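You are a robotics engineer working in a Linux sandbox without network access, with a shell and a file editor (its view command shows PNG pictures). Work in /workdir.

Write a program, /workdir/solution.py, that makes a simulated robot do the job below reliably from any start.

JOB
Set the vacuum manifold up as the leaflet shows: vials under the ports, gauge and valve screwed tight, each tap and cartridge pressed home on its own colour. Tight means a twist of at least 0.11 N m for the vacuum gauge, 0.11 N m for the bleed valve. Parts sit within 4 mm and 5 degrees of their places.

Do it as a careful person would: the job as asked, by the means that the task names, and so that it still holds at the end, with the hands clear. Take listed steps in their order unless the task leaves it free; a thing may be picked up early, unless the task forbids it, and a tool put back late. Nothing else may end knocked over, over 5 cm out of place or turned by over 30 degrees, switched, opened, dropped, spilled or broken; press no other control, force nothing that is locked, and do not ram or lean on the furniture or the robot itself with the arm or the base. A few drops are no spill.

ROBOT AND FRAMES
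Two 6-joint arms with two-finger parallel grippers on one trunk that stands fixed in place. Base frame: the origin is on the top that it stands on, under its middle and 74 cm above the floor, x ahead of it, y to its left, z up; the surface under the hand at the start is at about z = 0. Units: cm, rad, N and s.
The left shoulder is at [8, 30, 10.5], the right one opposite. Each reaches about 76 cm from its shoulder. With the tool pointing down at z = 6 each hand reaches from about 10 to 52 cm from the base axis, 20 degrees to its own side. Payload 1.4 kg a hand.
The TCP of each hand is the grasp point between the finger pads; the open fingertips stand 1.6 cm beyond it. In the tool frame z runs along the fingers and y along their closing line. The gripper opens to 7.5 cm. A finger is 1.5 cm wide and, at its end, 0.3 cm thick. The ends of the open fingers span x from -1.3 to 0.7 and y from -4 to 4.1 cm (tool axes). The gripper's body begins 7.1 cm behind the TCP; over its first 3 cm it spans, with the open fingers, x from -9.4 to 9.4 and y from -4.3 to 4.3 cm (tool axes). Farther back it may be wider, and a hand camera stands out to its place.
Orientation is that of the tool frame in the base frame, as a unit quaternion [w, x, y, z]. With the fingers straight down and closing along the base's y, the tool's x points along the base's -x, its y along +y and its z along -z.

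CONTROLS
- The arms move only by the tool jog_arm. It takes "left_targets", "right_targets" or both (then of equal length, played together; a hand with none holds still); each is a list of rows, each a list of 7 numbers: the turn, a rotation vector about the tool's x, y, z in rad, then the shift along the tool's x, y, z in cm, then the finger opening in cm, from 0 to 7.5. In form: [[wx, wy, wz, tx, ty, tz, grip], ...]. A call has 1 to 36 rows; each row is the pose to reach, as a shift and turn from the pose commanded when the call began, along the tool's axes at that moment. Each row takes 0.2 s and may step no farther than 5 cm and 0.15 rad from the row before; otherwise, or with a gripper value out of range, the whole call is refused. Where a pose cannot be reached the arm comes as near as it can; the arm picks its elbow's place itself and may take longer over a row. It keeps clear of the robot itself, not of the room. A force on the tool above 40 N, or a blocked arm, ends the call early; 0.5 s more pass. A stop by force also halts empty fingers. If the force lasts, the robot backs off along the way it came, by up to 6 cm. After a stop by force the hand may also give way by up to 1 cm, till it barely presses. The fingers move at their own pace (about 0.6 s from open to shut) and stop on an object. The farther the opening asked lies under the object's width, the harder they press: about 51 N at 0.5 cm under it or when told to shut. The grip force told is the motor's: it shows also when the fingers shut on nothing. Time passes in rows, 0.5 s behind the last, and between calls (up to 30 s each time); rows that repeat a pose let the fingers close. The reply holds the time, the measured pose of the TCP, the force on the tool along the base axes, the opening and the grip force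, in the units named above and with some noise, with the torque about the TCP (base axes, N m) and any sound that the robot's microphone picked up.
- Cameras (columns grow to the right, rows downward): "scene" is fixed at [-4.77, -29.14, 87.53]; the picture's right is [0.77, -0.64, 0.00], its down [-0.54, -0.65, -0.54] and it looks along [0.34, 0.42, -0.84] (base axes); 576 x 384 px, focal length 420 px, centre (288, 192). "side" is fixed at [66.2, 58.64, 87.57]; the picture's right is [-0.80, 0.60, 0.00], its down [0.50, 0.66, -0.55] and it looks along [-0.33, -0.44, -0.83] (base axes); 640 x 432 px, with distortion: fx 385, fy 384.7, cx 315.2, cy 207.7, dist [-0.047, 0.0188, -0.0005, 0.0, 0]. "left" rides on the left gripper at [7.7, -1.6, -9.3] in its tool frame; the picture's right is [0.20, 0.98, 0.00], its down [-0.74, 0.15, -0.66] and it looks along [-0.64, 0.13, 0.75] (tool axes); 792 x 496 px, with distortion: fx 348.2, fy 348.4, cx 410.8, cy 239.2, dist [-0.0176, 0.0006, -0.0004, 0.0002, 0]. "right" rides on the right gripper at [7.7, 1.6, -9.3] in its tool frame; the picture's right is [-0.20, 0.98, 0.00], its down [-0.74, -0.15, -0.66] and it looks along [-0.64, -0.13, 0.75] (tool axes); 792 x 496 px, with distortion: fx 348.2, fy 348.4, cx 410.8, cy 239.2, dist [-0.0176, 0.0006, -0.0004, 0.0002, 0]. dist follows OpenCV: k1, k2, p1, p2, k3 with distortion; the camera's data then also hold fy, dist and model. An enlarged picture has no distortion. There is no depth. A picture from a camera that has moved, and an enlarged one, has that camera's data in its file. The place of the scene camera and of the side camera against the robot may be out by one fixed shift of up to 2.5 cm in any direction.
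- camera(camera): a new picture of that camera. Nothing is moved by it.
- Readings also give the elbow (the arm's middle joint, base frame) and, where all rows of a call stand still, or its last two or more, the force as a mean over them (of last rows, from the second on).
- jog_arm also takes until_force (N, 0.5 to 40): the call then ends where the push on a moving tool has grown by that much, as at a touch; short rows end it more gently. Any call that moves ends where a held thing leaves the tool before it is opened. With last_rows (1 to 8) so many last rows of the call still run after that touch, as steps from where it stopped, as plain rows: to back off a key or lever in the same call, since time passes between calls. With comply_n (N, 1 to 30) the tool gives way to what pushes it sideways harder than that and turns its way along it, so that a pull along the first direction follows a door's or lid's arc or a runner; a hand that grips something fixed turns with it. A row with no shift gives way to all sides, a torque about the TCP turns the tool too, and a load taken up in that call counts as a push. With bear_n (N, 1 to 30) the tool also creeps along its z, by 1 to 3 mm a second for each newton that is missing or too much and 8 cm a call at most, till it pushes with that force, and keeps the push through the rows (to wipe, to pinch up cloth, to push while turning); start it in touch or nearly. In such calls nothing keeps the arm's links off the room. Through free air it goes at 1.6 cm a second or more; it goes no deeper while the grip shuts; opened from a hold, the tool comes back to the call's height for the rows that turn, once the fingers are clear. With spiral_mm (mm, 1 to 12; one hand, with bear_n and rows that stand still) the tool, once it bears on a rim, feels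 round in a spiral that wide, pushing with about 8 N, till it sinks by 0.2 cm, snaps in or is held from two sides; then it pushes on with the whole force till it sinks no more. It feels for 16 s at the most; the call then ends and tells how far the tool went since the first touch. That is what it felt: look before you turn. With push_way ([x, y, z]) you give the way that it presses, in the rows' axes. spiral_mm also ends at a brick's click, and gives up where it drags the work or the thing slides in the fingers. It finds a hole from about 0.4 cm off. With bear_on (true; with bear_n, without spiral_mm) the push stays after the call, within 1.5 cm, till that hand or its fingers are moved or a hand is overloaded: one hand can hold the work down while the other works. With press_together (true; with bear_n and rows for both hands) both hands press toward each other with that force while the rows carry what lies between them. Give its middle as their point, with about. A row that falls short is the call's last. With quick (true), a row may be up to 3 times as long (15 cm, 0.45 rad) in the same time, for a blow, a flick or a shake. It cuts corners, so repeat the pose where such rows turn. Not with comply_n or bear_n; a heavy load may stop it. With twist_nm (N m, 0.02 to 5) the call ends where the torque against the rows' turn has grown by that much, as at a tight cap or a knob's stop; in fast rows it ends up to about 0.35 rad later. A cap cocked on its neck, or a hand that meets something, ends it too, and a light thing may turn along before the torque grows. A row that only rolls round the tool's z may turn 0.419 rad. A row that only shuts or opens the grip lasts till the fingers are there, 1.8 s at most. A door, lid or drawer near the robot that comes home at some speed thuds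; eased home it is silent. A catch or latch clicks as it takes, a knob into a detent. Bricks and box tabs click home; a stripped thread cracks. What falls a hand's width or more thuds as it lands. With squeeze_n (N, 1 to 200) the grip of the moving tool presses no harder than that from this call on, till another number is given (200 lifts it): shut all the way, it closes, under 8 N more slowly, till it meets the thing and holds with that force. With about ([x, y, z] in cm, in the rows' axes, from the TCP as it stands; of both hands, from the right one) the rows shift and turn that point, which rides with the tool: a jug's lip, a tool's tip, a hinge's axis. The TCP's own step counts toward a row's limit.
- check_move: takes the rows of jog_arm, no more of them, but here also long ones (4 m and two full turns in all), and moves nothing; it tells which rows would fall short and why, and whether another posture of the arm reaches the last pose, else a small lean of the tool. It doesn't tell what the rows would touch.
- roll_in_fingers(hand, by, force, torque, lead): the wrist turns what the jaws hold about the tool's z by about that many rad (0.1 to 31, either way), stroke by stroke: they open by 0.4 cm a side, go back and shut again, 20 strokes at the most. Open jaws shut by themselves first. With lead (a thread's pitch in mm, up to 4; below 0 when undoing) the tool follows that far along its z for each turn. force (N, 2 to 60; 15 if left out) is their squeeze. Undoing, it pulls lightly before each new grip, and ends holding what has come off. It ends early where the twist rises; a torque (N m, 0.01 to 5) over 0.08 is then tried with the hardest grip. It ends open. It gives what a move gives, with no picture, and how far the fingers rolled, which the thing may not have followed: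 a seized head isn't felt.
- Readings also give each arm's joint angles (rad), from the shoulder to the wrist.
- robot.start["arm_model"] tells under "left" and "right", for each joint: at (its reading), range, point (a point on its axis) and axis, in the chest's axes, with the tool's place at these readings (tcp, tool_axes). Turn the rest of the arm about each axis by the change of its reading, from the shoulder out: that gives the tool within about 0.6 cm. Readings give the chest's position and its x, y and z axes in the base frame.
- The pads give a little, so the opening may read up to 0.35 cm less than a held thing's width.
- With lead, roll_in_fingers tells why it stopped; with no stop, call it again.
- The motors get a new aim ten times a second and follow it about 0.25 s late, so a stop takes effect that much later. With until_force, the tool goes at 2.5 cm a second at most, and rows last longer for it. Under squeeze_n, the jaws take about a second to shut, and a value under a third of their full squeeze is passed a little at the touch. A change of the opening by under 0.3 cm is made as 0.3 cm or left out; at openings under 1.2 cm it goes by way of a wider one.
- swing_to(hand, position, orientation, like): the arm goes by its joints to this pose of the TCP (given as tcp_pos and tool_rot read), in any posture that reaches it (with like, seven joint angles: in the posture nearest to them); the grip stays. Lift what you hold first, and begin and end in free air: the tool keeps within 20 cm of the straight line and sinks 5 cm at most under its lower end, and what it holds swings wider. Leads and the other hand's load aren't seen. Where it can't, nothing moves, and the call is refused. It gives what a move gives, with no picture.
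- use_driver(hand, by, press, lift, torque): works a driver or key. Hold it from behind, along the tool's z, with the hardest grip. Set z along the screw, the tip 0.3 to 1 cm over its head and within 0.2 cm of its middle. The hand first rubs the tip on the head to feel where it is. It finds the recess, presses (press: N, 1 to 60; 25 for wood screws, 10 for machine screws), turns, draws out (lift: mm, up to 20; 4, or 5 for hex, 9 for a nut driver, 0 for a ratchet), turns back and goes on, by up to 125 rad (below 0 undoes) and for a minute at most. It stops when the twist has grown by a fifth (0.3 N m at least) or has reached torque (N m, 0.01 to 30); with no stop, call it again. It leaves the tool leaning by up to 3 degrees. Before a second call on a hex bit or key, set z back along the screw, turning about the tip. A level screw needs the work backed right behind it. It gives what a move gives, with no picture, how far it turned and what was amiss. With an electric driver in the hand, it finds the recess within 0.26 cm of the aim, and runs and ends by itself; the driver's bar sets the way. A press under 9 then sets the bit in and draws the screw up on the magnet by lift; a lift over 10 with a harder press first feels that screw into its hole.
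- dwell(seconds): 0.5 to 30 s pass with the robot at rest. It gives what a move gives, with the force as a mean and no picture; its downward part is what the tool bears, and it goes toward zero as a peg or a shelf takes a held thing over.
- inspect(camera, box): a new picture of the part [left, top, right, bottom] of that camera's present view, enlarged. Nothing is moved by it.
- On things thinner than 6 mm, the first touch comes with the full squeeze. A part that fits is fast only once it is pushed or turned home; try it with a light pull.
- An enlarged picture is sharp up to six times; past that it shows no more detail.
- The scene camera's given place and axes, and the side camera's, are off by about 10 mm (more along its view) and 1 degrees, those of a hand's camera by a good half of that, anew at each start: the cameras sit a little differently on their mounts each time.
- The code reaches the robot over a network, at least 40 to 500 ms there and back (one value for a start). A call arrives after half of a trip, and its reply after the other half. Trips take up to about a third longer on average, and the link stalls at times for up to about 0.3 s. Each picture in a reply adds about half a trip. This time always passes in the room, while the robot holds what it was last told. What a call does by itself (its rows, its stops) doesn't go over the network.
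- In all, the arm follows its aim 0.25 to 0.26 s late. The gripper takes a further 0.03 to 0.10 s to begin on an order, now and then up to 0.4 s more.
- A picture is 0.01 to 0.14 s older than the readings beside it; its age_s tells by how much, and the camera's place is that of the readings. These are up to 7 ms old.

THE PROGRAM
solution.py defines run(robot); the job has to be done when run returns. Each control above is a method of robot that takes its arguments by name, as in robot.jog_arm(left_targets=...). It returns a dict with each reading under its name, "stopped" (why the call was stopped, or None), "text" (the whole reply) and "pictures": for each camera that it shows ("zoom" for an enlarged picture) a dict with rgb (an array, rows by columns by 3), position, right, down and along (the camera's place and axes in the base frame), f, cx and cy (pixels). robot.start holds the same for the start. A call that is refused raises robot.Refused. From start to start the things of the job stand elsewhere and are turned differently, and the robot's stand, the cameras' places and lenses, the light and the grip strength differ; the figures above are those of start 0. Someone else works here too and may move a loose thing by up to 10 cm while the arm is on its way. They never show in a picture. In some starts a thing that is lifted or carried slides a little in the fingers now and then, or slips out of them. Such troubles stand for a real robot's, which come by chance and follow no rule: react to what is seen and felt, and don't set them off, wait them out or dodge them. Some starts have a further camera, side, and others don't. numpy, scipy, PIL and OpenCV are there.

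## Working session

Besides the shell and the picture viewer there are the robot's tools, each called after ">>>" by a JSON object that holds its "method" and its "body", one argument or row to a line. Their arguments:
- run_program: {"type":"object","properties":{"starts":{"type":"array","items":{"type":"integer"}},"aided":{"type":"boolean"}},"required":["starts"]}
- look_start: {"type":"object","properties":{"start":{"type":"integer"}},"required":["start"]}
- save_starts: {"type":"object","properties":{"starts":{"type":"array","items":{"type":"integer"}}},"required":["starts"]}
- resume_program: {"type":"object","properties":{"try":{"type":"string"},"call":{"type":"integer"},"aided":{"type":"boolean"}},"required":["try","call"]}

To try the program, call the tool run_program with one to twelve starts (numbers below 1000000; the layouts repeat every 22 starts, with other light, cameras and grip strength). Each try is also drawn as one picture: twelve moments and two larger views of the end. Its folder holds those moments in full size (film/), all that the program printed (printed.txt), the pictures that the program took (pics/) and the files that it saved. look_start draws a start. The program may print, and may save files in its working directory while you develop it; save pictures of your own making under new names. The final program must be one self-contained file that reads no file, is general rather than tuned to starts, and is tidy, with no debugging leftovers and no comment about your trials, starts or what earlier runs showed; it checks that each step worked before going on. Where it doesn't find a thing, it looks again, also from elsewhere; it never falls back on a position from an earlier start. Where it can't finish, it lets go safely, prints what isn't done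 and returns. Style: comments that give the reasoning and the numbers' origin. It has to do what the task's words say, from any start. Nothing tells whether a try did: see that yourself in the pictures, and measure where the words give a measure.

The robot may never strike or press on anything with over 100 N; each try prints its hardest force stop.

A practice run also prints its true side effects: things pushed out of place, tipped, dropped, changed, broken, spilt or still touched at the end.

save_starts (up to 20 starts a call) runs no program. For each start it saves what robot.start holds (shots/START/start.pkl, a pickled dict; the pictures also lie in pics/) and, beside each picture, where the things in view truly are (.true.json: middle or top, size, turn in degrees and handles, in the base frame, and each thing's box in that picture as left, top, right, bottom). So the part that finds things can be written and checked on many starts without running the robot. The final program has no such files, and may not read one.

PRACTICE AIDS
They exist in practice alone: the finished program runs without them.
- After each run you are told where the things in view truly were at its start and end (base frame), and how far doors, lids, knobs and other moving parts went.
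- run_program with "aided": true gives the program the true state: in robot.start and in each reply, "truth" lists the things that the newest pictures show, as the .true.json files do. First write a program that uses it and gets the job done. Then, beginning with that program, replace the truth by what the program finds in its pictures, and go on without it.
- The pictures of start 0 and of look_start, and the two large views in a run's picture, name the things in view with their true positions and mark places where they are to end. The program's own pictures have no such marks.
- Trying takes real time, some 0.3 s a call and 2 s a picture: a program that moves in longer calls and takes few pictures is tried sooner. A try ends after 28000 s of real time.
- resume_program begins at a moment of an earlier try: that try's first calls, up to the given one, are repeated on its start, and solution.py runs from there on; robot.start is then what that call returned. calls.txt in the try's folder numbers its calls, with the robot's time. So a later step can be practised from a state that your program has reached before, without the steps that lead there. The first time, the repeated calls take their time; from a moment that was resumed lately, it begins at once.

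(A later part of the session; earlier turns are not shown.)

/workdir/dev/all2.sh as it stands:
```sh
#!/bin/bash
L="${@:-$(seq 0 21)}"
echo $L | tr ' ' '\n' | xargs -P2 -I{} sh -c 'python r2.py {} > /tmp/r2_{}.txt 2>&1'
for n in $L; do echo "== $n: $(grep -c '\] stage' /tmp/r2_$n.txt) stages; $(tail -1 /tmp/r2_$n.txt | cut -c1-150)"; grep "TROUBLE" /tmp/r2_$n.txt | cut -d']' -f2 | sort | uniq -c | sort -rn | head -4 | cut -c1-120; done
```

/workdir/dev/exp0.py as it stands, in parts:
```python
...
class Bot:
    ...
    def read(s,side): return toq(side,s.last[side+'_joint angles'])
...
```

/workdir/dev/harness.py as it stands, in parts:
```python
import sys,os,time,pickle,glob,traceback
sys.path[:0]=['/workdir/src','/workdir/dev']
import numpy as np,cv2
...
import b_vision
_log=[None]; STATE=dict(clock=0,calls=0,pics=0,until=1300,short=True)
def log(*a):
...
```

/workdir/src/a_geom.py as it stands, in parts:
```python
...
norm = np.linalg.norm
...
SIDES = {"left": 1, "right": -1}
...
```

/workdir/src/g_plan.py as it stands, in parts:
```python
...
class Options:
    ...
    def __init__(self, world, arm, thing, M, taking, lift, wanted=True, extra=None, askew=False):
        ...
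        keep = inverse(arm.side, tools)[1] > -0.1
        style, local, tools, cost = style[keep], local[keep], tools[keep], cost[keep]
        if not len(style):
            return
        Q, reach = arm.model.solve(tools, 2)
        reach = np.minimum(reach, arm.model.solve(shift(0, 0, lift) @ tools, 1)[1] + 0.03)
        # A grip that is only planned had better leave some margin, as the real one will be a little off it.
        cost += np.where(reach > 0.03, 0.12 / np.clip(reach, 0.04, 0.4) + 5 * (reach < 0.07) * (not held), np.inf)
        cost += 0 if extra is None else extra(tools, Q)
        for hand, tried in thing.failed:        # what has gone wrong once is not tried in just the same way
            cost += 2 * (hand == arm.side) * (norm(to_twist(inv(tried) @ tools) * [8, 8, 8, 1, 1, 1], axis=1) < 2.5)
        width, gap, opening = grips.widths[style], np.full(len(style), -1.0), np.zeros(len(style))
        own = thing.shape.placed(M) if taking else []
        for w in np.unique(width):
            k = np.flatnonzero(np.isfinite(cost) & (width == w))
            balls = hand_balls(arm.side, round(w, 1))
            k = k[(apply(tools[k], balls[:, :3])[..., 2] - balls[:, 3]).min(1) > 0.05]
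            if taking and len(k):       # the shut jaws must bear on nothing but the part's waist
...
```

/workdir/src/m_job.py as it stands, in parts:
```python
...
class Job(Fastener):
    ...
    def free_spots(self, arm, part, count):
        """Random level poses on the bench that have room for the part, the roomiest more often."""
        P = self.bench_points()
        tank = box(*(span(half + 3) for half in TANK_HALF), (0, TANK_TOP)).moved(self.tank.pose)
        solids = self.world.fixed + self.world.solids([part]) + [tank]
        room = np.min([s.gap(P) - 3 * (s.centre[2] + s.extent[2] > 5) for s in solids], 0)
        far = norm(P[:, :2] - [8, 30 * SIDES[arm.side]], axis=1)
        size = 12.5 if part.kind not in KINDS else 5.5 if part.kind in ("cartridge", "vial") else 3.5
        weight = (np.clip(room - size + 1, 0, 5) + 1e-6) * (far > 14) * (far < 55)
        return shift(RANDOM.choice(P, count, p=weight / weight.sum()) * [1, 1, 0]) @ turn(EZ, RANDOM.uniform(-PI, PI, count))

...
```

```bash
cd /workdir/src; python - <<'E'
import sys; sys.path.insert(0,'/workdir/dev'); from ed import sub
sub('g_plan.py',("""        cost += 0 if extra is None else extra(tools, Q)
""","""        cost += 12 * np.maximum(-SIDES[arm.side] * Q[:, 0] - 1.45, 0)      # swung in farther, the arm is caught behind the trunk
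        cost += 0 if extra is None else extra(tools, Q)
"""))
sub('m_job.py',("* (far > 14) * (far < 55)","* (far > 14) * (far < 55) * (norm(P, axis=1) > 19)"))
E
cd ../dev; (time ./all2.sh) > /tmp/all2.txt 2>&1; cat /tmp/all2.txt; cat ../src/l_fit.py
```

```text
== 0: 23 stages; [759 t1254 c38 p216] END []
== 1: 8 stages; [567 t964 c28 p169] END []
== 2: 4 stages; [503 t889 c23 p157] END []
== 3: 4 stages; [507 t825 c26 p161] END []
== 4: 5 stages; [520 t861 c25 p162] END []
== 5: 3 stages; [485 t826 c23 p154] END []
== 6: 8 stages; [571 t1031 c27 p173] END []
== 7: 5 stages; [506 t867 c24 p158] END []
== 8: 8 stages; [544 t964 c33 p167] END []
      2  TROUBLE no free way for the left arm
== 9: 4 stages; [502 t850 c21 p155] END []
== 10: 9 stages; [568 t960 c40 p170] END []
== 11: 11 stages; [596 t1039 c28 p178] END []
== 12: 5 stages; [506 t869 c21 p158] END []
== 13: 9 stages; [564 t1018 c31 p170] END []
== 14: 6 stages; [545 t903 c24 p171] END []
== 15: 7 stages; [530 t917 c26 p163] END []
      1  TROUBLE the left arm is in the way
== 16: 8 stages; [554 t965 c28 p167] END []
== 17: 10 stages; [580 t1002 c33 p175] END []
== 18: 7 stages; [559 t972 c29 p166] END []
== 19: 7 stages; [549 t940 c25 p164] END []
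== 20: 5 stages; [529 t943 c27 p158] END []
== 21: 2 stages; [475 t757 c20 p151] END []

real	5m8.787s
user	9m27.382s
sys	0m34.697s
from k_hands import *  #dev


# ======================================================================================
# Setting a part into its place, watched by both hands' cameras
# ======================================================================================

PRESSED = ("tap", "cartridge")
FASTENED = ("gauge", "valve", *PRESSED)
# The glass shows too faintly to aim a plate within its play of 0.16 cm. So it goes in as a lid goes into a box: one corner
# dips in, slides to the end wall, its long side is let in and slides to the long wall, and then the rest is let in.
# For each stage: how far that corner is past its place, along and across; the two slopes; its height over the rim.
DIP = np.array([[-0.7, -0.7, 0.06, 0.12, 0.7], [-0.7, -0.7, 0.06, 0.12, -0.7], [0.4, -0.7, 0.06, 0.12, -0.7],
                [0.4, -0.7, 0, 0.12, -0.7], [0.15, 0.45, 0, 0.12, -0.7], [0.15, 0.45, 0, 0, -1.1]])
CORNERS = np.array([[10.3 * s, 4.8 * t, 0] for s in (-1, 1) for t in (-1, 1)])


class Displaced(Trouble):
    """The manifold has to be found anew."""


class Place:
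    """Where a part belongs: on base, at seat in that thing's frame. marks: the things that show where the seat is.
    Heights above the seat: at depth its foot meets the mouth, and at lift it is free. Lower than inside, and no farther
    aside than play, it has found the hole."""

    def __init__(self, base, seat, inside, play, depth, lift, marks):
        self.base, self.seat, self.marks = base, seat, marks
        self.inside, self.play, self.depth, self.lift = inside, play, depth, lift

    @property
    def pose(self):
        return self.base.pose @ self.seat


class Sight:
    """A part's pose in its seat's frame, the marks that were seen, and how well each of the two cameras showed it."""

    def __init__(self, offset, marks=(), own=0.0, watcher=0.0):
        self.marks, self.found, self.sure = marks, max(own, watcher) > 0, watcher > 0.45 or own > 0.7
        self.aside, self.height, self.tilt = norm(offset[:2, 3]), offset[2, 3], angle_between(offset[:3, 2], EZ)


# Three twists are unknown: of a part in the jaws, of the manifold, and of the watcher's camera against the holder's.
# x: their mean. P: their covariance. scores: of the fits that have gone into it, by thing and camera.
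Belief = collections.namedtuple("Belief", "x P scores")


class Fitter(Hands):
    def __init__(self, robot):
        super().__init__(robot)
        self.built, self.manifold_is_fresh = [self.tank], False
        self.make_places()

    def make_places(self):
        tank, rack, cover = self.tank, self.rack, self.cover
        self.places = {rack: Place(tank, shift(0, 0, TANK_FLOOR), 8.6, 0.9, TANK_TOP - TANK_FLOOR, 10.4, [tank]),
                       cover: Place(tank, shift(0, 0, TANK_TOP - COVER_UNDER), 1.1, 0.9, COVER_UNDER, 3.5, [tank, rack])}
        for vial, tap, cartridge, port in zip(self.vials, self.taps, self.cartridges, PORTS):
            self.places[vial] = Place(rack, shift(*port, VIAL_SEAT), 3.5, 0.45, RACK_TOP - VIAL_SEAT, 9.5, [rack])
            self.places[tap] = Place(cover, flat(*port, -PI / 2, PORT_TOP - 0.63), 0.42, 0.25, 0.63, 2.1, [cover])
            # A cartridge is so tight that a light touch leaves it in the tap's funnel, which is 0.23 cm wider than its tip.
            self.places[cartridge] = Place(tap, shift(0, 0, 3.58 - 0.85), 0.95, 0.19, 0.85, 2.3, [cover, tap])
        for fitting in self.fittings:       # a thread sinks in so little that its place has to tell
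            self.places[fitting] = Place(cover, shift(*BOSSES[fitting.kind], BOSS_TOP - SCREWED_IN), 0.52, 0.2, 0.56, 2.1, [cover])

    def move_manifold(self, move):
        for thing in self.built:
            thing.pose = move @ thing.pose

    def watch(self, arm, part, tools):
        """Bring the other hand to where its camera shows the part's place, while this one goes through these poses."""
        place = self.places[part]
        if part.kind in KINDS:
            P = apply(place.pose, EZ * place.depth) + np.r_[np.outer([0.25, 0.8, 1.5, 2.2], EZ), circle(0, 0, 0.1, 1.2, 4)[:, :3]]
        else:
            P = apply(self.tank.pose, rectangle(span(11.5), span(6), TANK_TOP + 0.3, 4, 2)[:, :3])
        arm.planned = list(arm.model.solve(np.array(tools))[0])
        own = unit(arm.model.camera(arm.planned[0])[:3, 3] - P.mean(0)) * [1, 1, 0]

        def merit(sides):
            # This hand's camera cannot tell how far along its view a thing lies; the watcher has to, from the side.
            across = np.abs(np.cross(sides, own)[:, 2]) / max(norm(own), 0.3)
            lowest = 0.2 if part.kind in KINDS else 0.45        # only from above does a plate show how it is turned
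            return (0.35 + across) * (1 - 0.4 * sides[:, 2] ** 2) * np.clip((sides[:, 2] - lowest) / 0.1 + 1, 0, 1)

        try:
            self.post(arm.mate, P, arm.solids(arm.planned[0]) + self.world.fixed + self.world.opaque([part]), merit)
        finally:
            arm.planned = []

    def believe(self, belief, arm, part, M, thing, picture, far=0.0, pivot=0.0):
        """Narrow a belief down by the fit of one thing to one picture, as a Kalman filter does.
        M: where the part was thought to be. pivot: start the fit as if the part had turned so far between the pads."""
        (x, P, scores), place = belief, self.places[part]
        start = M if thing is part else thing.pose
        J, to_thing = np.zeros((6, 18)), adjoint(inv(start) @ place.pose)
        J[:, :6] = np.eye(6) * (thing is part)
        J[:, 6:12], J[:, 12:] = to_thing * (thing is not part), to_thing * (picture.side != arm.side)
        expected = start @ from_twist(J @ x)
        # One picture is not to be believed beyond the shapes' own errors: 1 % in depth, 0.015 cm across.
        aim = middle_of(part, M) if thing is part else apply(place.pose, EZ * place.depth)
        ray = aim - picture.pose[:3, 3]
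        noise = spread(0.7 if thing.kind in KINDS else 0.15, [0.015, 0.015, 0.008 * norm(ray)])
        S = J @ P @ J.T + covariance_in(start, frame(ray, [0.3, 0.5, 0.1], aim), noise)
        covers = part.holder is arm and thing is not part and part.kind != "vial"
        guess = expected @ part.grip @ shift(PAD) @ turn(EY, pivot) @ shift(-PAD) @ inv(part.grip) if pivot else expected
        result = self.sought(thing, guess, picture, S, far, 0.8 if thing is part else 0.5,
                             part.shape.placed(M @ from_twist(x[:6])) * covers)
        change = to_twist(inv(expected) @ result.pose)
        surprise = change @ np.linalg.solve(S, change)
        # The farther a fit lies from what was expected, the better it has to be.
        if result.score < 0.3 + min(surprise / 80, 0.2) or result.seen <= 12:
            return belief
        gain = P @ J.T @ np.linalg.inv(S)
        P = P - gain @ (S - np.linalg.inv(np.linalg.inv(S) + result.info)) @ gain.T
        return Belief(x + gain @ change, P, {**scores, (thing, picture.side): result.score})

    def measure(self, arm, part, loose=1.0):
        """Picture the part and its place from both hands, and tell how it stands against its seat."""
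        place, held = self.places[part], part.holder is arm
        seat, mouth = place.pose, apply(place.pose, EZ * place.depth)
        M = arm.tool @ inv(part.grip) if held else part.pose
        if part.kind in KINDS:
            view = np.array([mouth, middle_of(part, M), M[:3, 3]])
            own, other = self.close_up(arm, view, 2.5), self.close_up(arm.mate, view, 3.5)
        else:
            own, other = self.eyes.take(arm), self.eyes.take(arm.mate, mouth, 13)
        M = arm.model.tool(own.q) @ inv(part.grip) if held else M
        P = np.zeros((18, 18))
        P[:6, :6] = covariance_in(np.eye(4), part.grip, IN_JAWS * loose) if held else spread(3, [0.1, 0.1, 0.3])
        P[6:12, 6:12], P[12:, 12:] = spread([0.4, 0.4, 1], [0.25, 0.25, 0.15]) * loose, spread(0.4, 0.25)
        marked = Belief(np.zeros(18), P, {})
        for picture, mark in itertools.product((own, other), place.marks):
            marked = self.believe(marked, arm, part, M, mark, picture, 1.5 * (mark is place.marks[0]))

        def with_part(belief, first, second, *search):
            return self.believe(self.believe(belief, arm, part, M, part, first, *search), arm, part, M, part, second)

        def scores(belief):
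            return [belief.scores.get((part, picture.side), 0) for picture in (own, other)]

        best = with_part(marked, own, other)
        # A camera that looks along a part can be taken in. Then the watcher is asked first, with a wider search.
        P = marked.P.copy()
        P[:6, :6] *= 2.5 / loose
        for pivot, enough in ((0, 0.8), (0.15, 0.6), (-0.15, 0.6), (0.3, 0.5), (-0.3, 0.5))[:5 if held else 1]:
            if part.kind in KINDS and min(scores(best)) < enough:
                again = with_part(marked._replace(P=P), other, own, 1.0, pivot)
                best = again if sum(scores(again)) > sum(scores(best)) + 0.12 else best
        x = best.x
        self.move_manifold(seat @ from_twist(x[6:12]) @ inv(seat))
        if held:
            part.grip = trued(inv(from_twist(x[:6])) @ part.grip)
        else:
            part.pose = M @ from_twist(x[:6])
        offset = inv(place.pose) @ M @ from_twist(x[:6])
        log("   measure", "part", np.array(scores(best)), *(f"{m.kind} {np.array([best.scores.get((m, p.side), 0) for p in (own, other)])}" for m in place.marks), "grip", tw(x[:6]), "base", tw(x[6:12]), "cam", tw(x[12:]), "\n        offset", offset[:3, 3], "tilt", np.degrees(offset[:2, 2]).round(1), "yaw", round(np.degrees(yaw_of(offset)), 1))  #dev
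        return Sight(offset, {thing for thing, _ in best.scores} - {part}, *scores(best))

    def aim_for(self, arm, tool):
        """The tool pose that puts the load on its seat. A round part keeps the turn that it has at the pose tool."""
        part = arm.load
        seat = self.places[part].pose
        if part.kind in KINDS:
            seat = seat @ turn(EZ, yaw_of(inv(seat) @ tool @ inv(part.grip)))
        return seat @ part.grip

    def from_seat(self, arm):
        """Where the load's foot is in the frame of its seat, by the joints' readings."""
        return (inv(self.places[arm.load].pose) @ arm.tool @ inv(arm.load.grip))[:3, 3]

    def line_up(self, arm, tool):
        """Carry the load to just over its place. Returns the tool's pose at the seat, and the rise to the hover."""
        part, place = arm.load, self.places[arm.load]
        self.reach(arm, shift(0, 0, place.lift) @ tool)
        self.check_load(arm)
        hover = shift(0, 0, min(place.lift, place.depth + 1.4))
        self.watch(arm, part, [hover @ tool, tool])
        # It may have slid on the way. These long things would meet the tank before the cameras have told that.
        seen = part.kind not in FASTENED and self.look_at_load(arm)
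        for k in range(3):
            tool = self.aim_for(arm, tool)
            if norm(arm.miss(hover @ tool, inv(part.grip)[:3, 3])) > 0.4:
                arm.move(hover @ tool, 0.6)
            sight = self.measure(arm, part)
            self.check_load(arm)
            seen = seen or sight.found or self.look_at_load(arm)
            if sight.marks and seen and sight.aside < 0.5 and sight.tilt < 0.06 and sight.height > place.depth + 0.5:
                break
            if not sight.marks and k == 0:
                self.watch(arm, part, [hover @ tool, tool])
            elif not sight.marks and (part.kind in KINDS or not self.manifold_is_fresh):
                raise Displaced("the manifold is not where it was seen")
            elif not sight.marks:
                break
        if not seen or self.from_seat(arm)[2] < place.depth + 0.2:
            raise Trouble(f"the {part.name} cannot be held over its place")
        return tool, hover

    def dip(self, arm, corner):
        """The postures that work a plate into the tank, this corner first, and their least room to the joints' limits."""
        place, (s, t) = self.places[arm.load], np.sign(corner[:2])
        x, y, along, across, z = (np.interp(np.arange(21) / 4, np.arange(6), column) for column in DIP.T)
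        M = shift(corner + np.c_[s * x, t * y, place.depth + z]) @ pose(rot(np.c_[-t * across, s * along, 0 * z])) @ shift(-corner)
        Q, reach = arm.model.solve(place.pose @ M @ arm.load.grip)
        return np.clip(Q, Q_LOW, Q_HIGH), reach.min()

    def lower_plate(self, arm, tool):
        """Set the rack into the tank, or the cover onto it."""
        plate, place = arm.load, self.places[arm.load]
        tool, hover = self.line_up(arm, tool)
        for corner in sorted(CORNERS, key=lambda corner: -self.dip(arm, corner)[1])[:3]:
            Q = self.dip(arm, corner)[0]
            arm.move(arm.model.tool(Q[0]), 0.6)
            arm.follow(Q, False)
            self.look_at_load(arm)      # where it has landed on the rim, it has turned in the jaws
            offset = inv(place.pose) @ arm.tool @ inv(plate.grip)
            log("   dip", corner[:2], "reach", round(self.dip(arm, corner)[1], 2), "corners", apply(offset, CORNERS)[:, 2] - place.depth, "at", offset[:2, 3], round(np.degrees(yaw_of(offset)), 1), "force", arm.force)  #dev
            if apply(offset, CORNERS)[:, 2].max() < place.depth - 0.45:
                # It now bears on two walls, and so tells best where the tank stands.
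                self.move_manifold(place.pose @ flat(*offset[:2, 3] - 0.1 * np.sign(corner[:2]), yaw_of(offset)) @ inv(place.pose))
                if self.sink(arm, 0):
                    return
            arm.move(hover @ self.aim_for(arm, tool), 0.6, False)
            self.measure(arm, plate)
        self.manifold_is_fresh = False
        raise Displaced(f"the {plate.name} does not go in")

    def sink(self, arm, lowest):
        """Lower the load that has entered its place, by stages, so that it bears with little force where it catches."""
        foot, caught = inv(arm.load.grip)[:3, 3], 0
        while caught < 3:
            height = max(self.from_seat(arm)[2] - 2.5, lowest)
            aim = shift(0, 0, height - 0.2 * (height == 0)) @ self.aim_for(arm, arm.tool)
            arm.move(aim, 0.45, False)
            self.check_load(arm)
            log("   sink", round(height, 2), self.from_seat(arm), "force", arm.force)  #dev
            if self.from_seat(arm)[2] > height + 0.6:
                caught += 1
                above = shift(0, 0, self.from_seat(arm)[2] + 0.6) @ self.aim_for(arm, arm.tool)
                arm.move(above, 0.45, False)
                arm.settle(above, foot, 0.08, 3, 0.15, False)
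            elif height == lowest:
                return True
        return False

    def set_in(self, arm, tool, confirm=lambda arm: True):
        """Lower the load's foot into its hole. confirm: a last test of whether it is there.

        A descent ends about 0.12 cm off and the holes take a part from about 0.2 cm off, so now and then it lands
        on the rim. That does no harm: the cameras tell where it has landed, and it is lifted and lowered again."""
        part, place = arm.load, self.places[arm.load]
        pops, drift = len(self.sounds.pops), np.zeros(3)
        tool, hover = self.line_up(arm, tool)
        for k in range(8):
            tool, foot = self.aim_for(arm, tool), inv(part.grip)[:3, 3]
            # Should the cameras be wrong alike each time, later tries feel round the aim.
            aim = shift(0.2 * (k > 2) * np.array([np.cos(2.4 * k), np.sin(2.4 * k), 0]) - drift) @ tool
            if k:
                arm.move(hover @ aim, 0.6, False)
            start = arm.settle(hover @ aim, foot, 0.08, 4, 0.15)
            arm.move(shift(0, 0, place.inside - 0.8) @ aim, 0.35, False)
            drift += 0.4 * (arm.miss(aim, foot) - start - drift) * [1, 1, 0]
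            left = self.from_seat(arm)
            log("   peck", k, "start", start, "left", left, "force", arm.force)  #dev
            self.check_load(arm)
            if part.kind == "vial" and left[2] < place.inside - 0.2:        # it cannot be so low outside its hole
                return
            sight = self.measure(arm, part, 0.5)
            if len(self.sounds.pops) > pops:
                break
            # Where the cameras cannot see the part well, only the last tries are left to chance.
            if sight.height < place.inside and sight.aside < place.play and (sight.sure or k > 3) and confirm(arm):
                return
        arm.move(shift(0, 0, place.lift) @ tool, 0.6, False)
        raise Trouble(f"the {part.name} does not go in")
```

```bash
cd /workdir/dev; grep -n "STATE *=" harness.py; sed -i 's/until=1300, short=True/until=2700, short=False/; s/until=1300,short=True/until=2700,short=False/' harness.py; grep -n "STATE *=" harness.py; python build.py dev; cd ..; python -c "import ast;ast.parse(open('solution.py').read())"; wc solution.py; grep -n "until" solution.py | head; cp solution.py old/b016.py; rm -rf old/src016; cp -r src old/src016; df -h /workdir | tail -1; du -sh runs; free -m
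```

```text
6:_log=[None]; STATE=dict(clock=0,calls=0,pics=0,until=1300,short=True)
6:_log=[None]; STATE=dict(clock=0,calls=0,pics=0,until=2700,short=False)
twice: set() lines 3523
  3523  24718 188895 solution.py
3429:            if STATE["clock"] > STATE["until"]:  #dev
3475:_log=[None]; STATE=dict(clock=0,calls=0,pics=0,until=2700,short=False)
/dev/vda        252G  9.9G   72G  13% /
8.0G	runs
               total        used        free      shared  buff/cache   available
Mem:            3984         411        3021          13         786        3572
Swap:              0           0           0
```

>>> {"method": "run_program", "body": {
  "starts": [56,57,58,59,60,61,62,63,64,65,66]
}}

```text
start 56: the program ran to its end; ended at 1631 s after 780 calls; force stops 0; side effects: none; picture: runs/016_start56/film.png
truly, at the start (base frame, cm): manifold tank middle [24.4, 19.4, 5.0], turned 89.0 degrees; manifold tube rack middle [39.3, 56.6, 4.4], turned -109.0 degrees; manifold cover middle [18.1, 49.0, 3.1], turned -100.0 degrees; collection vial middle [47.9, 5.3, 3.8], turned 52.0 degrees; collection vial middle [34.0, 23.7, 3.8], turned 96.0 degrees; collection vial middle [48.7, -21.9, 3.8], turned -175.0 degrees; collection vial middle [34.0, -7.4, 3.8], turned -124.0 degrees; collection vial middle [10.8, 15.8, 3.8], turned 39.0 degrees; red manifold tap middle [25.3, -12.6, 0.5], turned -105.0 degrees; red cartridge middle [36.8, -22.3, 0.9], turned 32.0 degrees; yellow manifold tap middle [45.1, -12.9, 0.5], turned -49.0 degrees; yellow cartridge middle [52.8, 10.0, 0.9], turned 50.0 degrees; green manifold tap middle [12.8, 3.0, 0.5], turned -170.0 degrees; green cartridge middle [41.7, 13.9, 0.9], turned 62.0 degrees; blue manifold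 tap middle [36.6, 5.7, 0.5], turned 88.0 degrees; blue cartridge middle [42.5, 7.9, 0.9], turned -34.0 degrees
truly, at the end (base frame, cm): manifold tank middle [24.4, 19.4, 5.0], turned 89.0 degrees; manifold tube rack middle [24.5, 18.3, 5.1], turned 89.0 degrees; manifold cover middle [24.4, 18.1, 11.1], turned 88.0 degrees; collection vial middle [26.9, 18.3, 4.9], turned 36.0 degrees; collection vial middle [26.9, 14.4, 4.9], turned 77.0 degrees; collection vial middle [26.7, 10.7, 4.9], turned -31.0 degrees; collection vial middle [27.0, 22.1, 4.9], turned 65.0 degrees; red manifold tap middle [25.3, -12.6, 0.5], turned -105.0 degrees; red cartridge middle [36.8, -22.3, 0.9], turned 32.0 degrees; yellow manifold tap middle [45.1, -12.9, 0.5], turned -49.0 degrees; yellow cartridge middle [52.8, 10.0, 0.9], turned 50.0 degrees; green manifold tap middle [12.8, 3.0, 0.5], turned -170.0 degrees; green cartridge middle [41.7, 13.9, 0.9], turned 62.0 degrees; blue manifold tap middle [45.7, 40.0, 0.5], turned 33.0 degrees; blue cartridge middle [42.5, 7.9, 0.9], turned -34.0 degrees; purple manifold tap middle [52.0, -8.5, 0.5], turned 123.0 degrees
Not done: valve, red tap, yellow tap, green tap, blue tap, purple tap, red cartridge, yellow cartridge, green cartridge, blue cartridge, purple cartridge

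start 57: the simulator could not run this start; take another

start 58: the program ran to its end; ended at 2006 s after 1145 calls; force stops 0; side effects: none; picture: runs/016_start58/film.png
truly, at the start (base frame, cm): manifold tank middle [31.0, 13.7, 5.0], turned -90.0 degrees; manifold tube rack middle [47.5, 46.3, 4.4], turned -84.0 degrees; manifold cover middle [26.9, 43.7, 3.1], turned 137.0 degrees; collection vial middle [53.6, 12.6, 3.8], turned -139.0 degrees; collection vial middle [20.5, 9.3, 3.8], turned -22.0 degrees; collection vial middle [16.6, -20.8, 3.8], turned -111.0 degrees; collection vial middle [18.7, 14.6, 3.8], turned -74.0 degrees; collection vial middle [27.7, -9.5, 3.8], turned -155.0 degrees; red manifold tap middle [33.4, -28.6, 0.5], turned -11.0 degrees; red cartridge middle [44.2, -10.3, 2.0], turned 46.0 degrees; yellow manifold tap middle [36.0, -5.4, 0.5], turned -165.0 degrees; yellow cartridge middle [14.2, -2.7, 0.9], turned 52.0 degrees; green manifold tap middle [35.8, -10.0, 0.5], turned 43.0 degrees; green cartridge middle [54.0, -10.5, 0.9], turned 70.0 degrees; blue manifold tap middle [45.9, 4.1, 0.5], turned -98.0 degrees; blue cartridge middle [17.1, -10.7, 0.9], turned -31.0 degrees
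truly, at the end (base frame, cm): manifold tank middle [31.0, 13.7, 5.0], turned -90.0 degrees; manifold tube rack middle [31.0, 14.9, 5.1], turned -91.0 degrees; manifold cover middle [31.1, 15.0, 11.1], turned -90.0 degrees; collection vial middle [28.5, 7.3, 4.9], turned -126.0 degrees; collection vial middle [28.4, 11.3, 4.9], turned -115.0 degrees; collection vial middle [28.7, 15.0, 4.9], turned -152.0 degrees; red manifold tap middle [29.0, 22.5, 13.2], turned 76.0 degrees; red cartridge middle [28.7, 22.5, 18.0], turned 63.0 degrees; yellow manifold tap middle [28.6, 19.1, 13.2], turned -165.0 degrees; yellow cartridge middle [28.8, 18.6, 17.9], turned -166.0 degrees; green manifold tap middle [28.3, 15.0, 13.2], turned -96.0 degrees; green cartridge middle [28.7, 14.9, 17.9], turned -176.0 degrees; blue manifold tap middle [28.7, 11.5, 13.2], turned -177.0 degrees; blue cartridge middle [28.7, 11.2, 17.9], turned -168.0 degrees; purple manifold tap middle [28.3, 7.3, 13.2], turned -80.0 degrees; purple cartridge middle [28.7, 7.4, 17.9], turned -65.0 degrees
The manifold is set up.

start 59: the program ran to its end; ended at 1954 s after 1035 calls; force stops 0; side effects: none; picture: runs/016_start59/film.png
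truly, at the start (base frame, cm): manifold tank middle [26.6, 11.8, 5.0], turned -91.0 degrees; manifold tube rack middle [47.9, 53.8, 4.4], turned -59.0 degrees; manifold cover middle [21.6, 44.5, 3.1], turned -9.0 degrees; collection vial middle [17.1, 14.1, 3.8], turned -153.0 degrees; collection vial middle [31.0, -9.2, 3.8], turned 147.0 degrees; collection vial middle [10.8, 5.5, 3.8], turned 145.0 degrees; collection vial middle [30.2, -21.4, 3.8], turned 1.0 degrees; collection vial middle [28.8, -30.0, 3.8], turned 140.0 degrees; red manifold tap middle [39.5, -25.5, 0.5], turned 28.0 degrees; red cartridge middle [12.4, -9.9, 0.9], turned -84.0 degrees; yellow manifold tap middle [12.4, -21.0, 0.5], turned -169.0 degrees; yellow cartridge middle [40.7, 4.4, 0.9], turned -39.0 degrees; green manifold tap middle [48.3, 5.7, 0.5], turned -155.0 degrees; green cartridge middle [41.1, 34.3, 0.9], turned -67.0 degrees; blue manifold tap middle [47.4, 25.9, 0.5], turned 16.0 degrees; blue cartridge middle [37.7, 20.1, 0.9], turned -105.0 degrees
truly, at the end (base frame, cm): manifold tank middle [26.6, 11.8, 5.0], turned -91.0 degrees; manifold tube rack middle [26.6, 12.9, 5.1], turned -90.0 degrees; manifold cover middle [26.6, 13.1, 11.1], turned -90.0 degrees; collection vial middle [24.3, 12.9, 4.9], turned -166.0 degrees; collection vial middle [24.2, 5.2, 4.9], turned 89.0 degrees; collection vial middle [24.3, 16.8, 4.9], turned -141.0 degrees; collection vial middle [24.3, 9.2, 4.9], turned 117.0 degrees; collection vial middle [24.3, 20.5, 4.9], turned -68.0 degrees; red manifold tap middle [24.6, 20.6, 13.2], turned 80.0 degrees; red cartridge middle [24.2, 20.7, 17.9], turned 114.0 degrees; yellow manifold tap middle [24.0, 17.1, 13.2], turned -126.0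 degrees; yellow cartridge middle [24.2, 16.9, 17.9], turned -169.0 degrees; green manifold tap middle [24.3, 13.4, 13.2], turned 165.0 degrees; green cartridge middle [24.2, 13.1, 17.9], turned 98.0 degrees; blue manifold tap middle [24.4, 9.6, 13.2], turned 154.0 degrees; blue cartridge middle [24.2, 9.3, 17.9], turned 176.0 degrees
The manifold is set up.

start 60: the program ran to its end; ended at 2190 s after 1155 calls; force stops 0; side effects: none; picture: runs/016_start60/film.png
truly, at the start (base frame, cm): manifold tank middle [27.3, 14.2, 5.0], turned -112.0 degrees; manifold tube rack middle [48.1, 53.6, 4.4], turned 164.0 degrees; manifold cover middle [20.1, 48.7, 3.1], turned 152.0 degrees; collection vial middle [12.8, 0.2, 3.8], turned 147.0 degrees; collection vial middle [33.8, -16.3, 3.8], turned -32.0 degrees; collection vial middle [12.0, -12.4, 3.8], turned 68.0 degrees; collection vial middle [30.2, -24.8, 3.8], turned -50.0 degrees; collection vial middle [53.4, -28.2, 3.8], turned -128.0 degrees; red manifold tap middle [55.6, -21.5, 0.5], turned 44.0 degrees; red cartridge middle [36.2, -20.2, 0.9], turned -83.0 degrees; yellow manifold tap middle [39.2, 15.5, 0.5], turned 170.0 degrees; yellow cartridge middle [52.1, -11.3, 0.9], turned -81.0 degrees; green manifold tap middle [44.0, -14.5, 0.5], turned -20.0 degrees; green cartridge middle [62.5, -17.9, 0.9], turned -122.0 degrees; blue manifold tap middle [33.7, -6.8, 0.5], turned 153.0 degrees; blue cartridge middle [38.2, -29.7, 0.9], turned -133.0 degrees
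truly, at the end (base frame, cm): manifold tank middle [27.3, 14.0, 5.0], turned -112.0 degrees; manifold tube rack middle [27.9, 15.3, 5.1], turned -112.0 degrees; manifold cover middle [27.8, 15.1, 11.1], turned -112.0 degrees; collection vial middle [25.8, 16.3, 4.9], turned 115.0 degrees; collection vial middle [22.8, 9.2, 4.9], turned 52.0 degrees; collection vial middle [28.6, 23.4, 4.9], turned 11.0 degrees; collection vial middle [24.2, 12.7, 4.9], turned -41.0 degrees; collection vial middle [27.2, 19.8, 4.9], turned 30.0 degrees; red manifold tap middle [28.8, 22.9, 13.2], turned 78.0 degrees; red cartridge middle [28.4, 23.0, 17.9], turned 142.0 degrees; yellow manifold tap middle [27.3, 19.3, 13.2], turned 52.0 degrees; yellow cartridge middle [55.9, -28.0, 0.9], turned 176.0 degrees; green manifold tap middle [25.7, 16.3, 13.2], turned 151.0 degrees; green cartridge middle [25.6, 16.0, 17.9], turned 178.0 degrees; blue manifold tap middle [24.2, 12.8, 13.2], turned 166.0 degrees; blue cartridge middle [24.1, 12.4, 17.9], turned -49.0 degrees
Not done: yellow cartridge

start 61: the program ran to its end; ended at 2039 s after 1018 calls; force stops 0; side effects: none; picture: runs/016_start61/film.png
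truly, at the start (base frame, cm): manifold tank middle [31.0, 18.7, 5.0], turned -90.0 degrees; manifold tube rack middle [44.3, 46.0, 4.4], turned -82.0 degrees; manifold cover middle [21.1, 46.2, 3.1], turned -171.0 degrees; collection vial middle [34.8, -17.1, 3.8], turned 153.0 degrees; collection vial middle [56.1, -3.7, 3.8], turned -118.0 degrees; collection vial middle [36.0, -0.5, 3.8], turned 125.0 degrees; collection vial middle [12.4, -20.8, 3.8], turned 32.0 degrees; collection vial middle [44.9, -9.5, 3.8], turned 178.0 degrees; red manifold tap middle [46.3, -30.6, 0.5], turned 12.0 degrees; red cartridge middle [12.0, 14.3, 0.9], turned -163.0 degrees; yellow manifold tap middle [11.2, 0.5, 0.5], turned -97.0 degrees; yellow cartridge middle [61.0, -9.9, 0.9], turned 136.0 degrees; green manifold tap middle [20.4, -11.2, 0.5], turned 175.0 degrees; green cartridge middle [15.8, -9.1, 0.9], turned 83.0 degrees; blue manifold tap middle [40.9, 9.8, 0.5], turned 83.0 degrees; blue cartridge middle [30.7, -21.8, 0.9], turned -66.0 degrees
truly, at the end (base frame, cm): manifold tank middle [31.1, 18.7, 5.0], turned -91.0 degrees; manifold tube rack middle [31.4, 19.9, 5.1], turned -91.0 degrees; manifold cover middle [31.1, 19.9, 11.1], turned -91.0 degrees; collection vial middle [28.9, 12.3, 4.9], turned -47.0 degrees; collection vial middle [29.1, 23.6, 4.9], turned -17.0 degrees; collection vial middle [28.9, 16.1, 4.9], turned -146.0 degrees; collection vial middle [29.2, 27.5, 4.9], turned -115.0 degrees; collection vial middle [29.0, 20.0, 4.9], turned -146.0 degrees; red manifold tap middle [29.2, 27.5, 13.2], turned 83.0 degrees; red cartridge middle [28.8, 27.5, 17.9], turned 130.0 degrees; yellow manifold tap middle [28.7, 24.0, 13.2], turned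 -171.0 degrees; yellow cartridge middle [28.8, 23.7, 17.9], turned -151.0 degrees; green manifold tap middle [28.6, 20.2, 13.2], turned -169.0 degrees; green cartridge middle [28.7, 19.9, 17.9], turned -168.0 degrees; blue manifold tap middle [28.6, 16.4, 13.2], turned -176.0 degrees; blue cartridge middle [28.6, 16.1, 17.9], turned -158.0 degrees
The manifold is set up.

start 62: the program ran to its end; ended at 1835 s after 768 calls; force stops 1, the hardest at 40 N; side effects: none; picture: runs/016_start62/film.png
truly, at the start (base frame, cm): manifold tank middle [20.3, -0.2, 5.0], turned -179.0 degrees; manifold tube rack middle [46.2, 49.8, 4.4], turned -134.0 degrees; manifold cover middle [22.6, 47.0, 3.1], turned 100.0 degrees; collection vial middle [53.3, -3.8, 3.8], turned 71.0 degrees; collection vial middle [54.2, -13.5, 3.8], turned 40.0 degrees; collection vial middle [47.8, -2.0, 3.8], turned 128.0 degrees; collection vial middle [39.9, -5.1, 3.8], turned 171.0 degrees; collection vial middle [26.1, -32.4, 3.8], turned 35.0 degrees; red manifold tap middle [23.1, -27.1, 0.5], turned 162.0 degrees; red cartridge middle [37.4, 13.6, 0.9], turned 8.0 degrees; yellow manifold tap middle [66.5, -16.5, 0.5], turned -91.0 degrees; yellow cartridge middle [25.7, -19.6, 0.9], turned -121.0 degrees; green manifold tap middle [45.9, -33.5, 0.5], turned 25.0 degrees; green cartridge middle [29.3, 22.2, 0.9], turned 118.0 degrees; blue manifold tap middle [53.2, 1.0, 0.5], turned 26.0 degrees; blue cartridge middle [39.0, -0.3, 0.9], turned 21.0 degrees
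truly, at the end (base frame, cm): manifold tank middle [20.0, -0.1, 5.0], turned -180.0 degrees; manifold tube rack middle [21.4, -0.1, 5.1], turned -180.0 degrees; manifold cover middle [31.2, 33.1, 3.8], turned -73.0 degrees; collection vial middle [25.3, 2.3, 4.9], turned 123.0 degrees; collection vial middle [29.1, 2.5, 4.9], turned 60.0 degrees; collection vial middle [17.7, 2.4, 4.9], turned -99.0 degrees; collection vial middle [13.8, 2.3, 4.9], turned -75.0 degrees; collection vial middle [21.5, 2.3, 4.9], turned 162.0 degrees; red manifold tap middle [23.1, -27.1, 0.5], turned 162.0 degrees; red cartridge middle [37.4, 13.6, 0.9], turned 8.0 degrees; yellow manifold tap middle [66.5, -16.5, 0.5], turned -91.0 degrees; yellow cartridge middle [25.7, -19.6, 0.9], turned -121.0 degrees; green manifold tap middle [45.9, -33.5, 0.5], turned 25.0 degrees; green cartridge middle [29.2, 22.0, 0.9], turned 41.0 degrees; blue manifold tap middle [53.2, 1.0, 0.5], turned 26.0 degrees; blue cartridge middle [39.0, -0.3, 0.9], turned 21.0 degrees
Not done: valve, red tap, yellow tap, green tap, blue tap, purple tap, red cartridge, yellow cartridge, green cartridge, blue cartridge, purple cartridge

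start 63: the program ran to its end; ended at 2407 s after 1044 calls; force stops 0; side effects: none; picture: runs/016_start63/film.png
truly, at the start (base frame, cm): manifold tank middle [23.9, -14.1, 5.0], turned -83.0 degrees; manifold tube rack middle [52.1, 26.2, 4.4], turned 134.0 degrees; manifold cover middle [18.2, 12.9, 3.1], turned -80.0 degrees; collection vial middle [54.1, -46.6, 3.8], turned 71.0 degrees; collection vial middle [52.4, -18.1, 3.8], turned -173.0 degrees; collection vial middle [42.2, -0.8, 3.8], turned 50.0 degrees; collection vial middle [60.1, -47.3, 3.8], turned -100.0 degrees; collection vial middle [46.5, -54.6, 3.8], turned -62.0 degrees; red manifold tap middle [46.6, -24.8, 0.5], turned -131.0 degrees; red cartridge middle [35.7, -43.0, 0.9], turned -94.0 degrees; yellow manifold tap middle [33.7, -36.4, 0.5], turned 135.0 degrees; yellow cartridge middle [44.3, -39.6, 0.9], turned 78.0 degrees; green manifold tap middle [35.7, -20.8, 0.5], turned -29.0 degrees; green cartridge middle [39.3, -10.1, 0.9], turned -81.0 degrees; blue manifold tap middle [52.4, -26.1, 0.5], turned 116.0 degrees; blue cartridge middle [45.9, -20.0, 0.9], turned 50.0 degrees
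truly, at the end (base frame, cm): manifold tank middle [23.8, -14.0, 5.0], turned -83.0 degrees; manifold tube rack middle [23.6, -12.9, 5.1], turned -83.0 degrees; manifold cover middle [23.7, -12.7, 11.1], turned -83.0 degrees; collection vial middle [21.3, -13.1, 4.9], turned 169.0 degrees; collection vial middle [20.8, -9.6, 4.9], turned -145.0 degrees; collection vial middle [22.3, -20.8, 4.9], turned 33.0 degrees; collection vial middle [21.7, -16.9, 4.9], turned -145.0 degrees; collection vial middle [20.2, -5.7, 4.9], turned 19.0 degrees; red manifold tap middle [20.6, -5.8, 13.2], turned 29.0 degrees; red cartridge middle [20.4, -5.5, 17.9], turned 62.0 degrees; yellow manifold tap middle [20.9, -8.9, 13.2], turned -175.0 degrees; yellow cartridge middle [20.9, -9.3, 17.9], turned -156.0 degrees; green manifold tap middle [21.0, -12.9, 13.2], turned -109.0 degrees; green cartridge middle [21.4, -13.0, 17.9], turned 56.0 degrees; blue manifold tap middle [21.5, -16.7, 13.2], turned -107.0 degrees; blue cartridge middle [21.9, -16.8, 17.9], turned -99.0 degrees
The manifold is set up.

start 64: the program ran to its end; ended at 2327 s after 990 calls; force stops 0; side effects: none; picture: runs/016_start64/film.png
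truly, at the start (base frame, cm): manifold tank middle [18.6, -2.0, 5.0], turned -179.0 degrees; manifold tube rack middle [49.4, 16.8, 4.4], turned -80.0 degrees; manifold cover middle [28.8, 27.6, 3.1], turned 78.0 degrees; collection vial middle [49.4, 2.2, 3.8], turned -112.0 degrees; collection vial middle [38.5, -59.2, 3.8], turned 149.0 degrees; collection vial middle [45.2, -35.0, 3.8], turned -161.0 degrees; collection vial middle [43.3, -29.3, 3.8], turned -43.0 degrees; collection vial middle [54.5, -35.8, 3.8], turned -65.0 degrees; red manifold tap middle [36.0, -26.7, 0.5], turned -34.0 degrees; red cartridge middle [37.5, -14.0, 0.9], turned -100.0 degrees; yellow manifold tap middle [39.6, -55.5, 0.5], turned -75.0 degrees; yellow cartridge middle [48.7, -19.8, 0.9], turned -176.0 degrees; green cartridge middle [38.9, 3.1, 0.9], turned -105.0 degrees; blue manifold tap middle [23.3, -25.1, 0.5], turned -70.0 degrees; blue cartridge middle [42.4, -10.0, 0.9], turned -76.0 degrees; purple manifold tap middle [39.0, -23.6, 0.5], turned 21.0 degrees
truly, at the end (base frame, cm): manifold tank middle [18.6, -2.1, 5.0], turned -179.0 degrees; manifold tube rack middle [19.7, -2.2, 5.1], turned -179.0 degrees; manifold cover middle [19.8, -2.0, 11.1], turned -180.0 degrees; collection vial middle [23.5, 0.2, 4.9], turned -130.0 degrees; collection vial middle [19.7, 0.3, 4.9], turned -20.0 degrees; collection vial middle [27.3, 0.3, 4.9], turned 1.0 degrees; red manifold tap middle [27.0, 0.5, 13.2], turned -103.0 degrees; red cartridge middle [27.3, 0.4, 17.9], turned 61.0 degrees; yellow manifold tap middle [23.2, 0.3, 13.2], turned -70.0 degrees; yellow cartridge middle [23.5, 0.4, 17.9], turned -79.0 degrees; green manifold tap middle [19.4, 0.3,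 13.2], turned -73.0 degrees; green cartridge middle [19.8, 0.4, 17.9], turned -104.0 degrees; blue manifold tap middle [16.2, 0.1, 13.2], turned 41.0 degrees; blue cartridge middle [15.9, 0.4, 17.9], turned 53.0 degrees; purple manifold tap middle [12.3, 0.1, 13.2], turned 33.0 degrees; purple cartridge middle [12.1, 0.3, 17.9], turned -73.0 degrees
The manifold is set up.

start 65: the program ran to its end; ended at 2735 s after 1091 calls; force stops 0; side effects: none; picture: runs/016_start65/film.png
truly, at the start (base frame, cm): manifold tank middle [20.0, 13.3, 5.0], turned 20.0 degrees; manifold tube rack middle [50.8, 46.6, 4.4], turned -18.0 degrees; manifold cover middle [26.8, 44.6, 3.1], turned 121.0 degrees; collection vial middle [16.0, -11.5, 3.8], turned -164.0 degrees; collection vial middle [64.2, -14.3, 3.8], turned 70.0 degrees; collection vial middle [42.9, 5.6, 3.8], turned -124.0 degrees; collection vial middle [37.4, 2.2, 3.8], turned -166.0 degrees; collection vial middle [24.8, -20.5, 3.8], turned 18.0 degrees; red manifold tap middle [44.3, -33.4, 0.5], turned 100.0 degrees; red cartridge middle [40.6, 13.5, 0.9], turned -133.0 degrees; yellow manifold tap middle [43.1, -22.8, 0.5], turned -158.0 degrees; yellow cartridge middle [23.0, -6.5, 0.9], turned -55.0 degrees; green manifold tap middle [57.0, -25.3, 0.5], turned -165.0 degrees; green cartridge middle [31.4, -3.7, 0.9], turned -43.0 degrees; blue manifold tap middle [58.1, -16.2, 0.5], turned -6.0 degrees; blue cartridge middle [36.6, -35.4, 0.9], turned -171.0 degrees
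truly, at the end (base frame, cm): manifold tank middle [20.0, 13.3, 5.0], turned 20.0 degrees; manifold tube rack middle [18.9, 13.1, 5.1], turned 20.0 degrees; manifold cover middle [26.8, 44.6, 3.1], turned 121.0 degrees; collection vial middle [12.6, 8.4, 4.9], turned -113.0 degrees; collection vial middle [64.2, -14.3, 3.8], turned 70.0 degrees; collection vial middle [23.3, 12.1, 4.9], turned -85.0 degrees; collection vial middle [16.2, 9.6, 4.9], turned -136.0 degrees; collection vial middle [19.8, 10.8, 4.9], turned 19.0 degrees; red manifold tap middle [44.3, -33.4, 0.5], turned 100.0 degrees; red cartridge middle [40.6, 13.5, 0.9], turned -133.0 degrees; yellow manifold tap middle [43.1, -22.8, 0.5], turned -158.0 degrees; yellow cartridge middle [23.0, -6.5, 0.9], turned -55.0 degrees; green manifold tap middle [57.0, -25.3, 0.5], turned -165.0 degrees; green cartridge middle [31.4, -3.7, 0.9], turned -43.0 degrees; blue manifold tap middle [41.4, -1.2, 0.5], turned 113.0 degrees; blue cartridge middle [36.6, -35.4, 0.9], turned -171.0 degrees
Not done: vial 5, cover, gauge, valve, red tap, yellow tap, green tap, blue tap, purple tap, red cartridge, yellow cartridge, green cartridge, blue cartridge, purple cartridge

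start 66: the program ran to its end; ended at 2110 s after 996 calls; force stops 0; side effects: none; picture: runs/016_start66/film.png
truly, at the start (base frame, cm): manifold tank middle [22.6, 18.2, 5.0], turned -78.0 degrees; manifold tube rack middle [54.7, 51.1, 4.4], turned 161.0 degrees; manifold cover middle [24.9, 43.5, 3.1], turned -174.0 degrees; collection vial middle [35.9, -21.9, 3.8], turned 60.0 degrees; collection vial middle [20.4, 0.2, 3.8], turned 103.0 degrees; collection vial middle [39.9, -25.4, 3.8], turned 139.0 degrees; collection vial middle [17.1, -7.3, 3.8], turned -107.0 degrees; collection vial middle [62.6, -11.8, 3.8], turned -118.0 degrees; red manifold tap middle [32.1, -20.0, 0.5], turned -14.0 degrees; red cartridge middle [37.7, 15.6, 0.9], turned 11.0 degrees; yellow manifold tap middle [53.3, 30.1, 0.5], turned -54.0 degrees; yellow cartridge middle [34.2, -2.7, 0.9], turned -105.0 degrees; green manifold tap middle [43.4, -13.4, 0.5], turned 52.0 degrees; green cartridge middle [53.7, -9.7, 0.9], turned -133.0 degrees; blue manifold tap middle [45.4, -12.4, 0.5], turned 24.0 degrees; blue cartridge middle [10.4, -1.2, 0.9], turned -31.0 degrees
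truly, at the end (base frame, cm): manifold tank middle [26.0, 19.0, 5.0], turned -78.0 degrees; manifold tube rack middle [25.9, 20.3, 5.1], turned -78.0 degrees; manifold cover middle [25.7, 20.4, 11.1], turned -79.0 degrees; collection vial middle [22.9, 23.3, 4.9], turned -100.0 degrees; collection vial middle [22.0, 27.1, 4.9], turned 150.0 degrees; collection vial middle [23.7, 19.8, 4.9], turned -46.0 degrees; collection vial middle [24.5, 16.0, 4.9], turned -36.0 degrees; collection vial middle [25.2, 12.2, 4.9], turned -30.0 degrees; red manifold tap middle [21.5, 27.5, 13.2], turned -117.0 degrees; red cartridge middle [22.0, 27.5, 17.9], turned -160.0 degrees; yellow manifold tap middle [22.9, 23.7, 13.2], turned 103.0 degrees; yellow cartridge middle [22.8, 23.8, 18.0], turned -147.0 degrees; green manifold tap middle [23.4, 20.2, 13.2], turned -179.0 degrees; green cartridge middle [23.4, 19.9, 17.9], turned -176.0 degrees; blue manifold tap middle [23.8, 16.2, 13.2], turned -96.0 degrees; blue cartridge middle [24.1, 16.2, 17.9], turned -180.0 degrees
The manifold is set up.
```

```bash
cd /workdir/dev; cat lg.sh; for n in 56 58 59 60 61 62 63 64 65 66; do echo "== $n"; grep -h "TROUBLE\|SUSPECT\|Traceback" ../runs/016_start$n/log.txt | cut -d']' -f2 | sort | uniq -c | sort -rn | cut -c1-130; done; ls ../runs/016_start58 | grep -v "^s[0-9]" | head -20
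```

```text
#!/bin/bash
# lg.sh RUN first last : compact log between two call numbers
python3 - "$@" <<'P'
import sys,re
run,a,b=sys.argv[1],int(sys.argv[2]),int(sys.argv[3]); n=0; full=len(sys.argv)>4
txt=open(f'/workdir/runs/{run}/log.txt').read().replace('\n        offset',' offset')
for l in txt.splitlines():
    m=re.match(r'\[(\d+) ',l)
    if m: n=int(m[1])
    if a<=n<=b and ' paint ' not in l:
        l=re.sub(r' c\d+ p\d+\]',']',l); l=re.sub(r' +',' ',l).replace('[ ','[').replace(' ]',']')
        if not full: l=re.sub(r' grip \[.*cam \[[^]]*\]| doubt.*|; the commanded pose.*','',l)
        print(l[:240 if full else 170])
P
== 56
      5  TROUBLE the left arm cannot reach there
      1  TROUBLE the valve is not where it was seen
      1  TROUBLE the valve does not go in
      1  TROUBLE the rack does not go in
      1  TROUBLE the jaws have not shut on the valve as they should
== 58
      2  TROUBLE the blue cartridge does not go in
      1  TROUBLE the jaws do not get round the rack
== 59
      5  TROUBLE the right arm is in the way
      1  TROUBLE the red tap does not go in
      1  TROUBLE the jaws do not get round the yellow cartridge
      1  TROUBLE the blue tap does not sit in its place
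== 60
      1  TROUBLE the red tap does not sit in its place
      1  TROUBLE the jaws have not shut on the purple tap as they should
      1  TROUBLE the jaws do not get round the green tap
== 61
      1  TROUBLE the jaws do not get round the vial 3
      1  SUSPECT ['red tap'
== 62
      4  TROUBLE the manifold was not found
      4  TROUBLE the manifold is not where it was seen
      2  TROUBLE the valve is not where it was seen
      1  TROUBLE the valve does not go in
      1  TROUBLE the jaws have not shut on the valve as they should
      1  TROUBLE the jaws do not get round the purple tap
      1  TROUBLE the jaws do not get round the gauge
      1  TROUBLE no grip on the purple tap
== 63
      1  TROUBLE the rack is not where it was seen
      1  TROUBLE the rack has slid in the jaws
      1  TROUBLE the rack does not go in
== 64
      1  TROUBLE the jaws have not shut on the green cartridge as they should
      1  TROUBLE the jaws do not get round the yellow cartridge
      1  TROUBLE the jaws do not get round the purple tap
      1  TROUBLE the green cartridge is not where it was seen
      1  TROUBLE the cover does not go in
== 65
     10  TROUBLE the vial 5 was not found
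      4  TROUBLE the jaws do not get round the blue tap
      2  TROUBLE no grip on the vial 5
      1  TROUBLE the vial 5 is not where it was seen
== 66
      2  TROUBLE the jaws have not shut on the blue tap as they should
      1  TROUBLE the blue tap is not where it was seen
calls.txt
film
film.png
log.txt
pics
printed.txt
rec.pkl
solution.py
survey.pkl
trace.pkl
```

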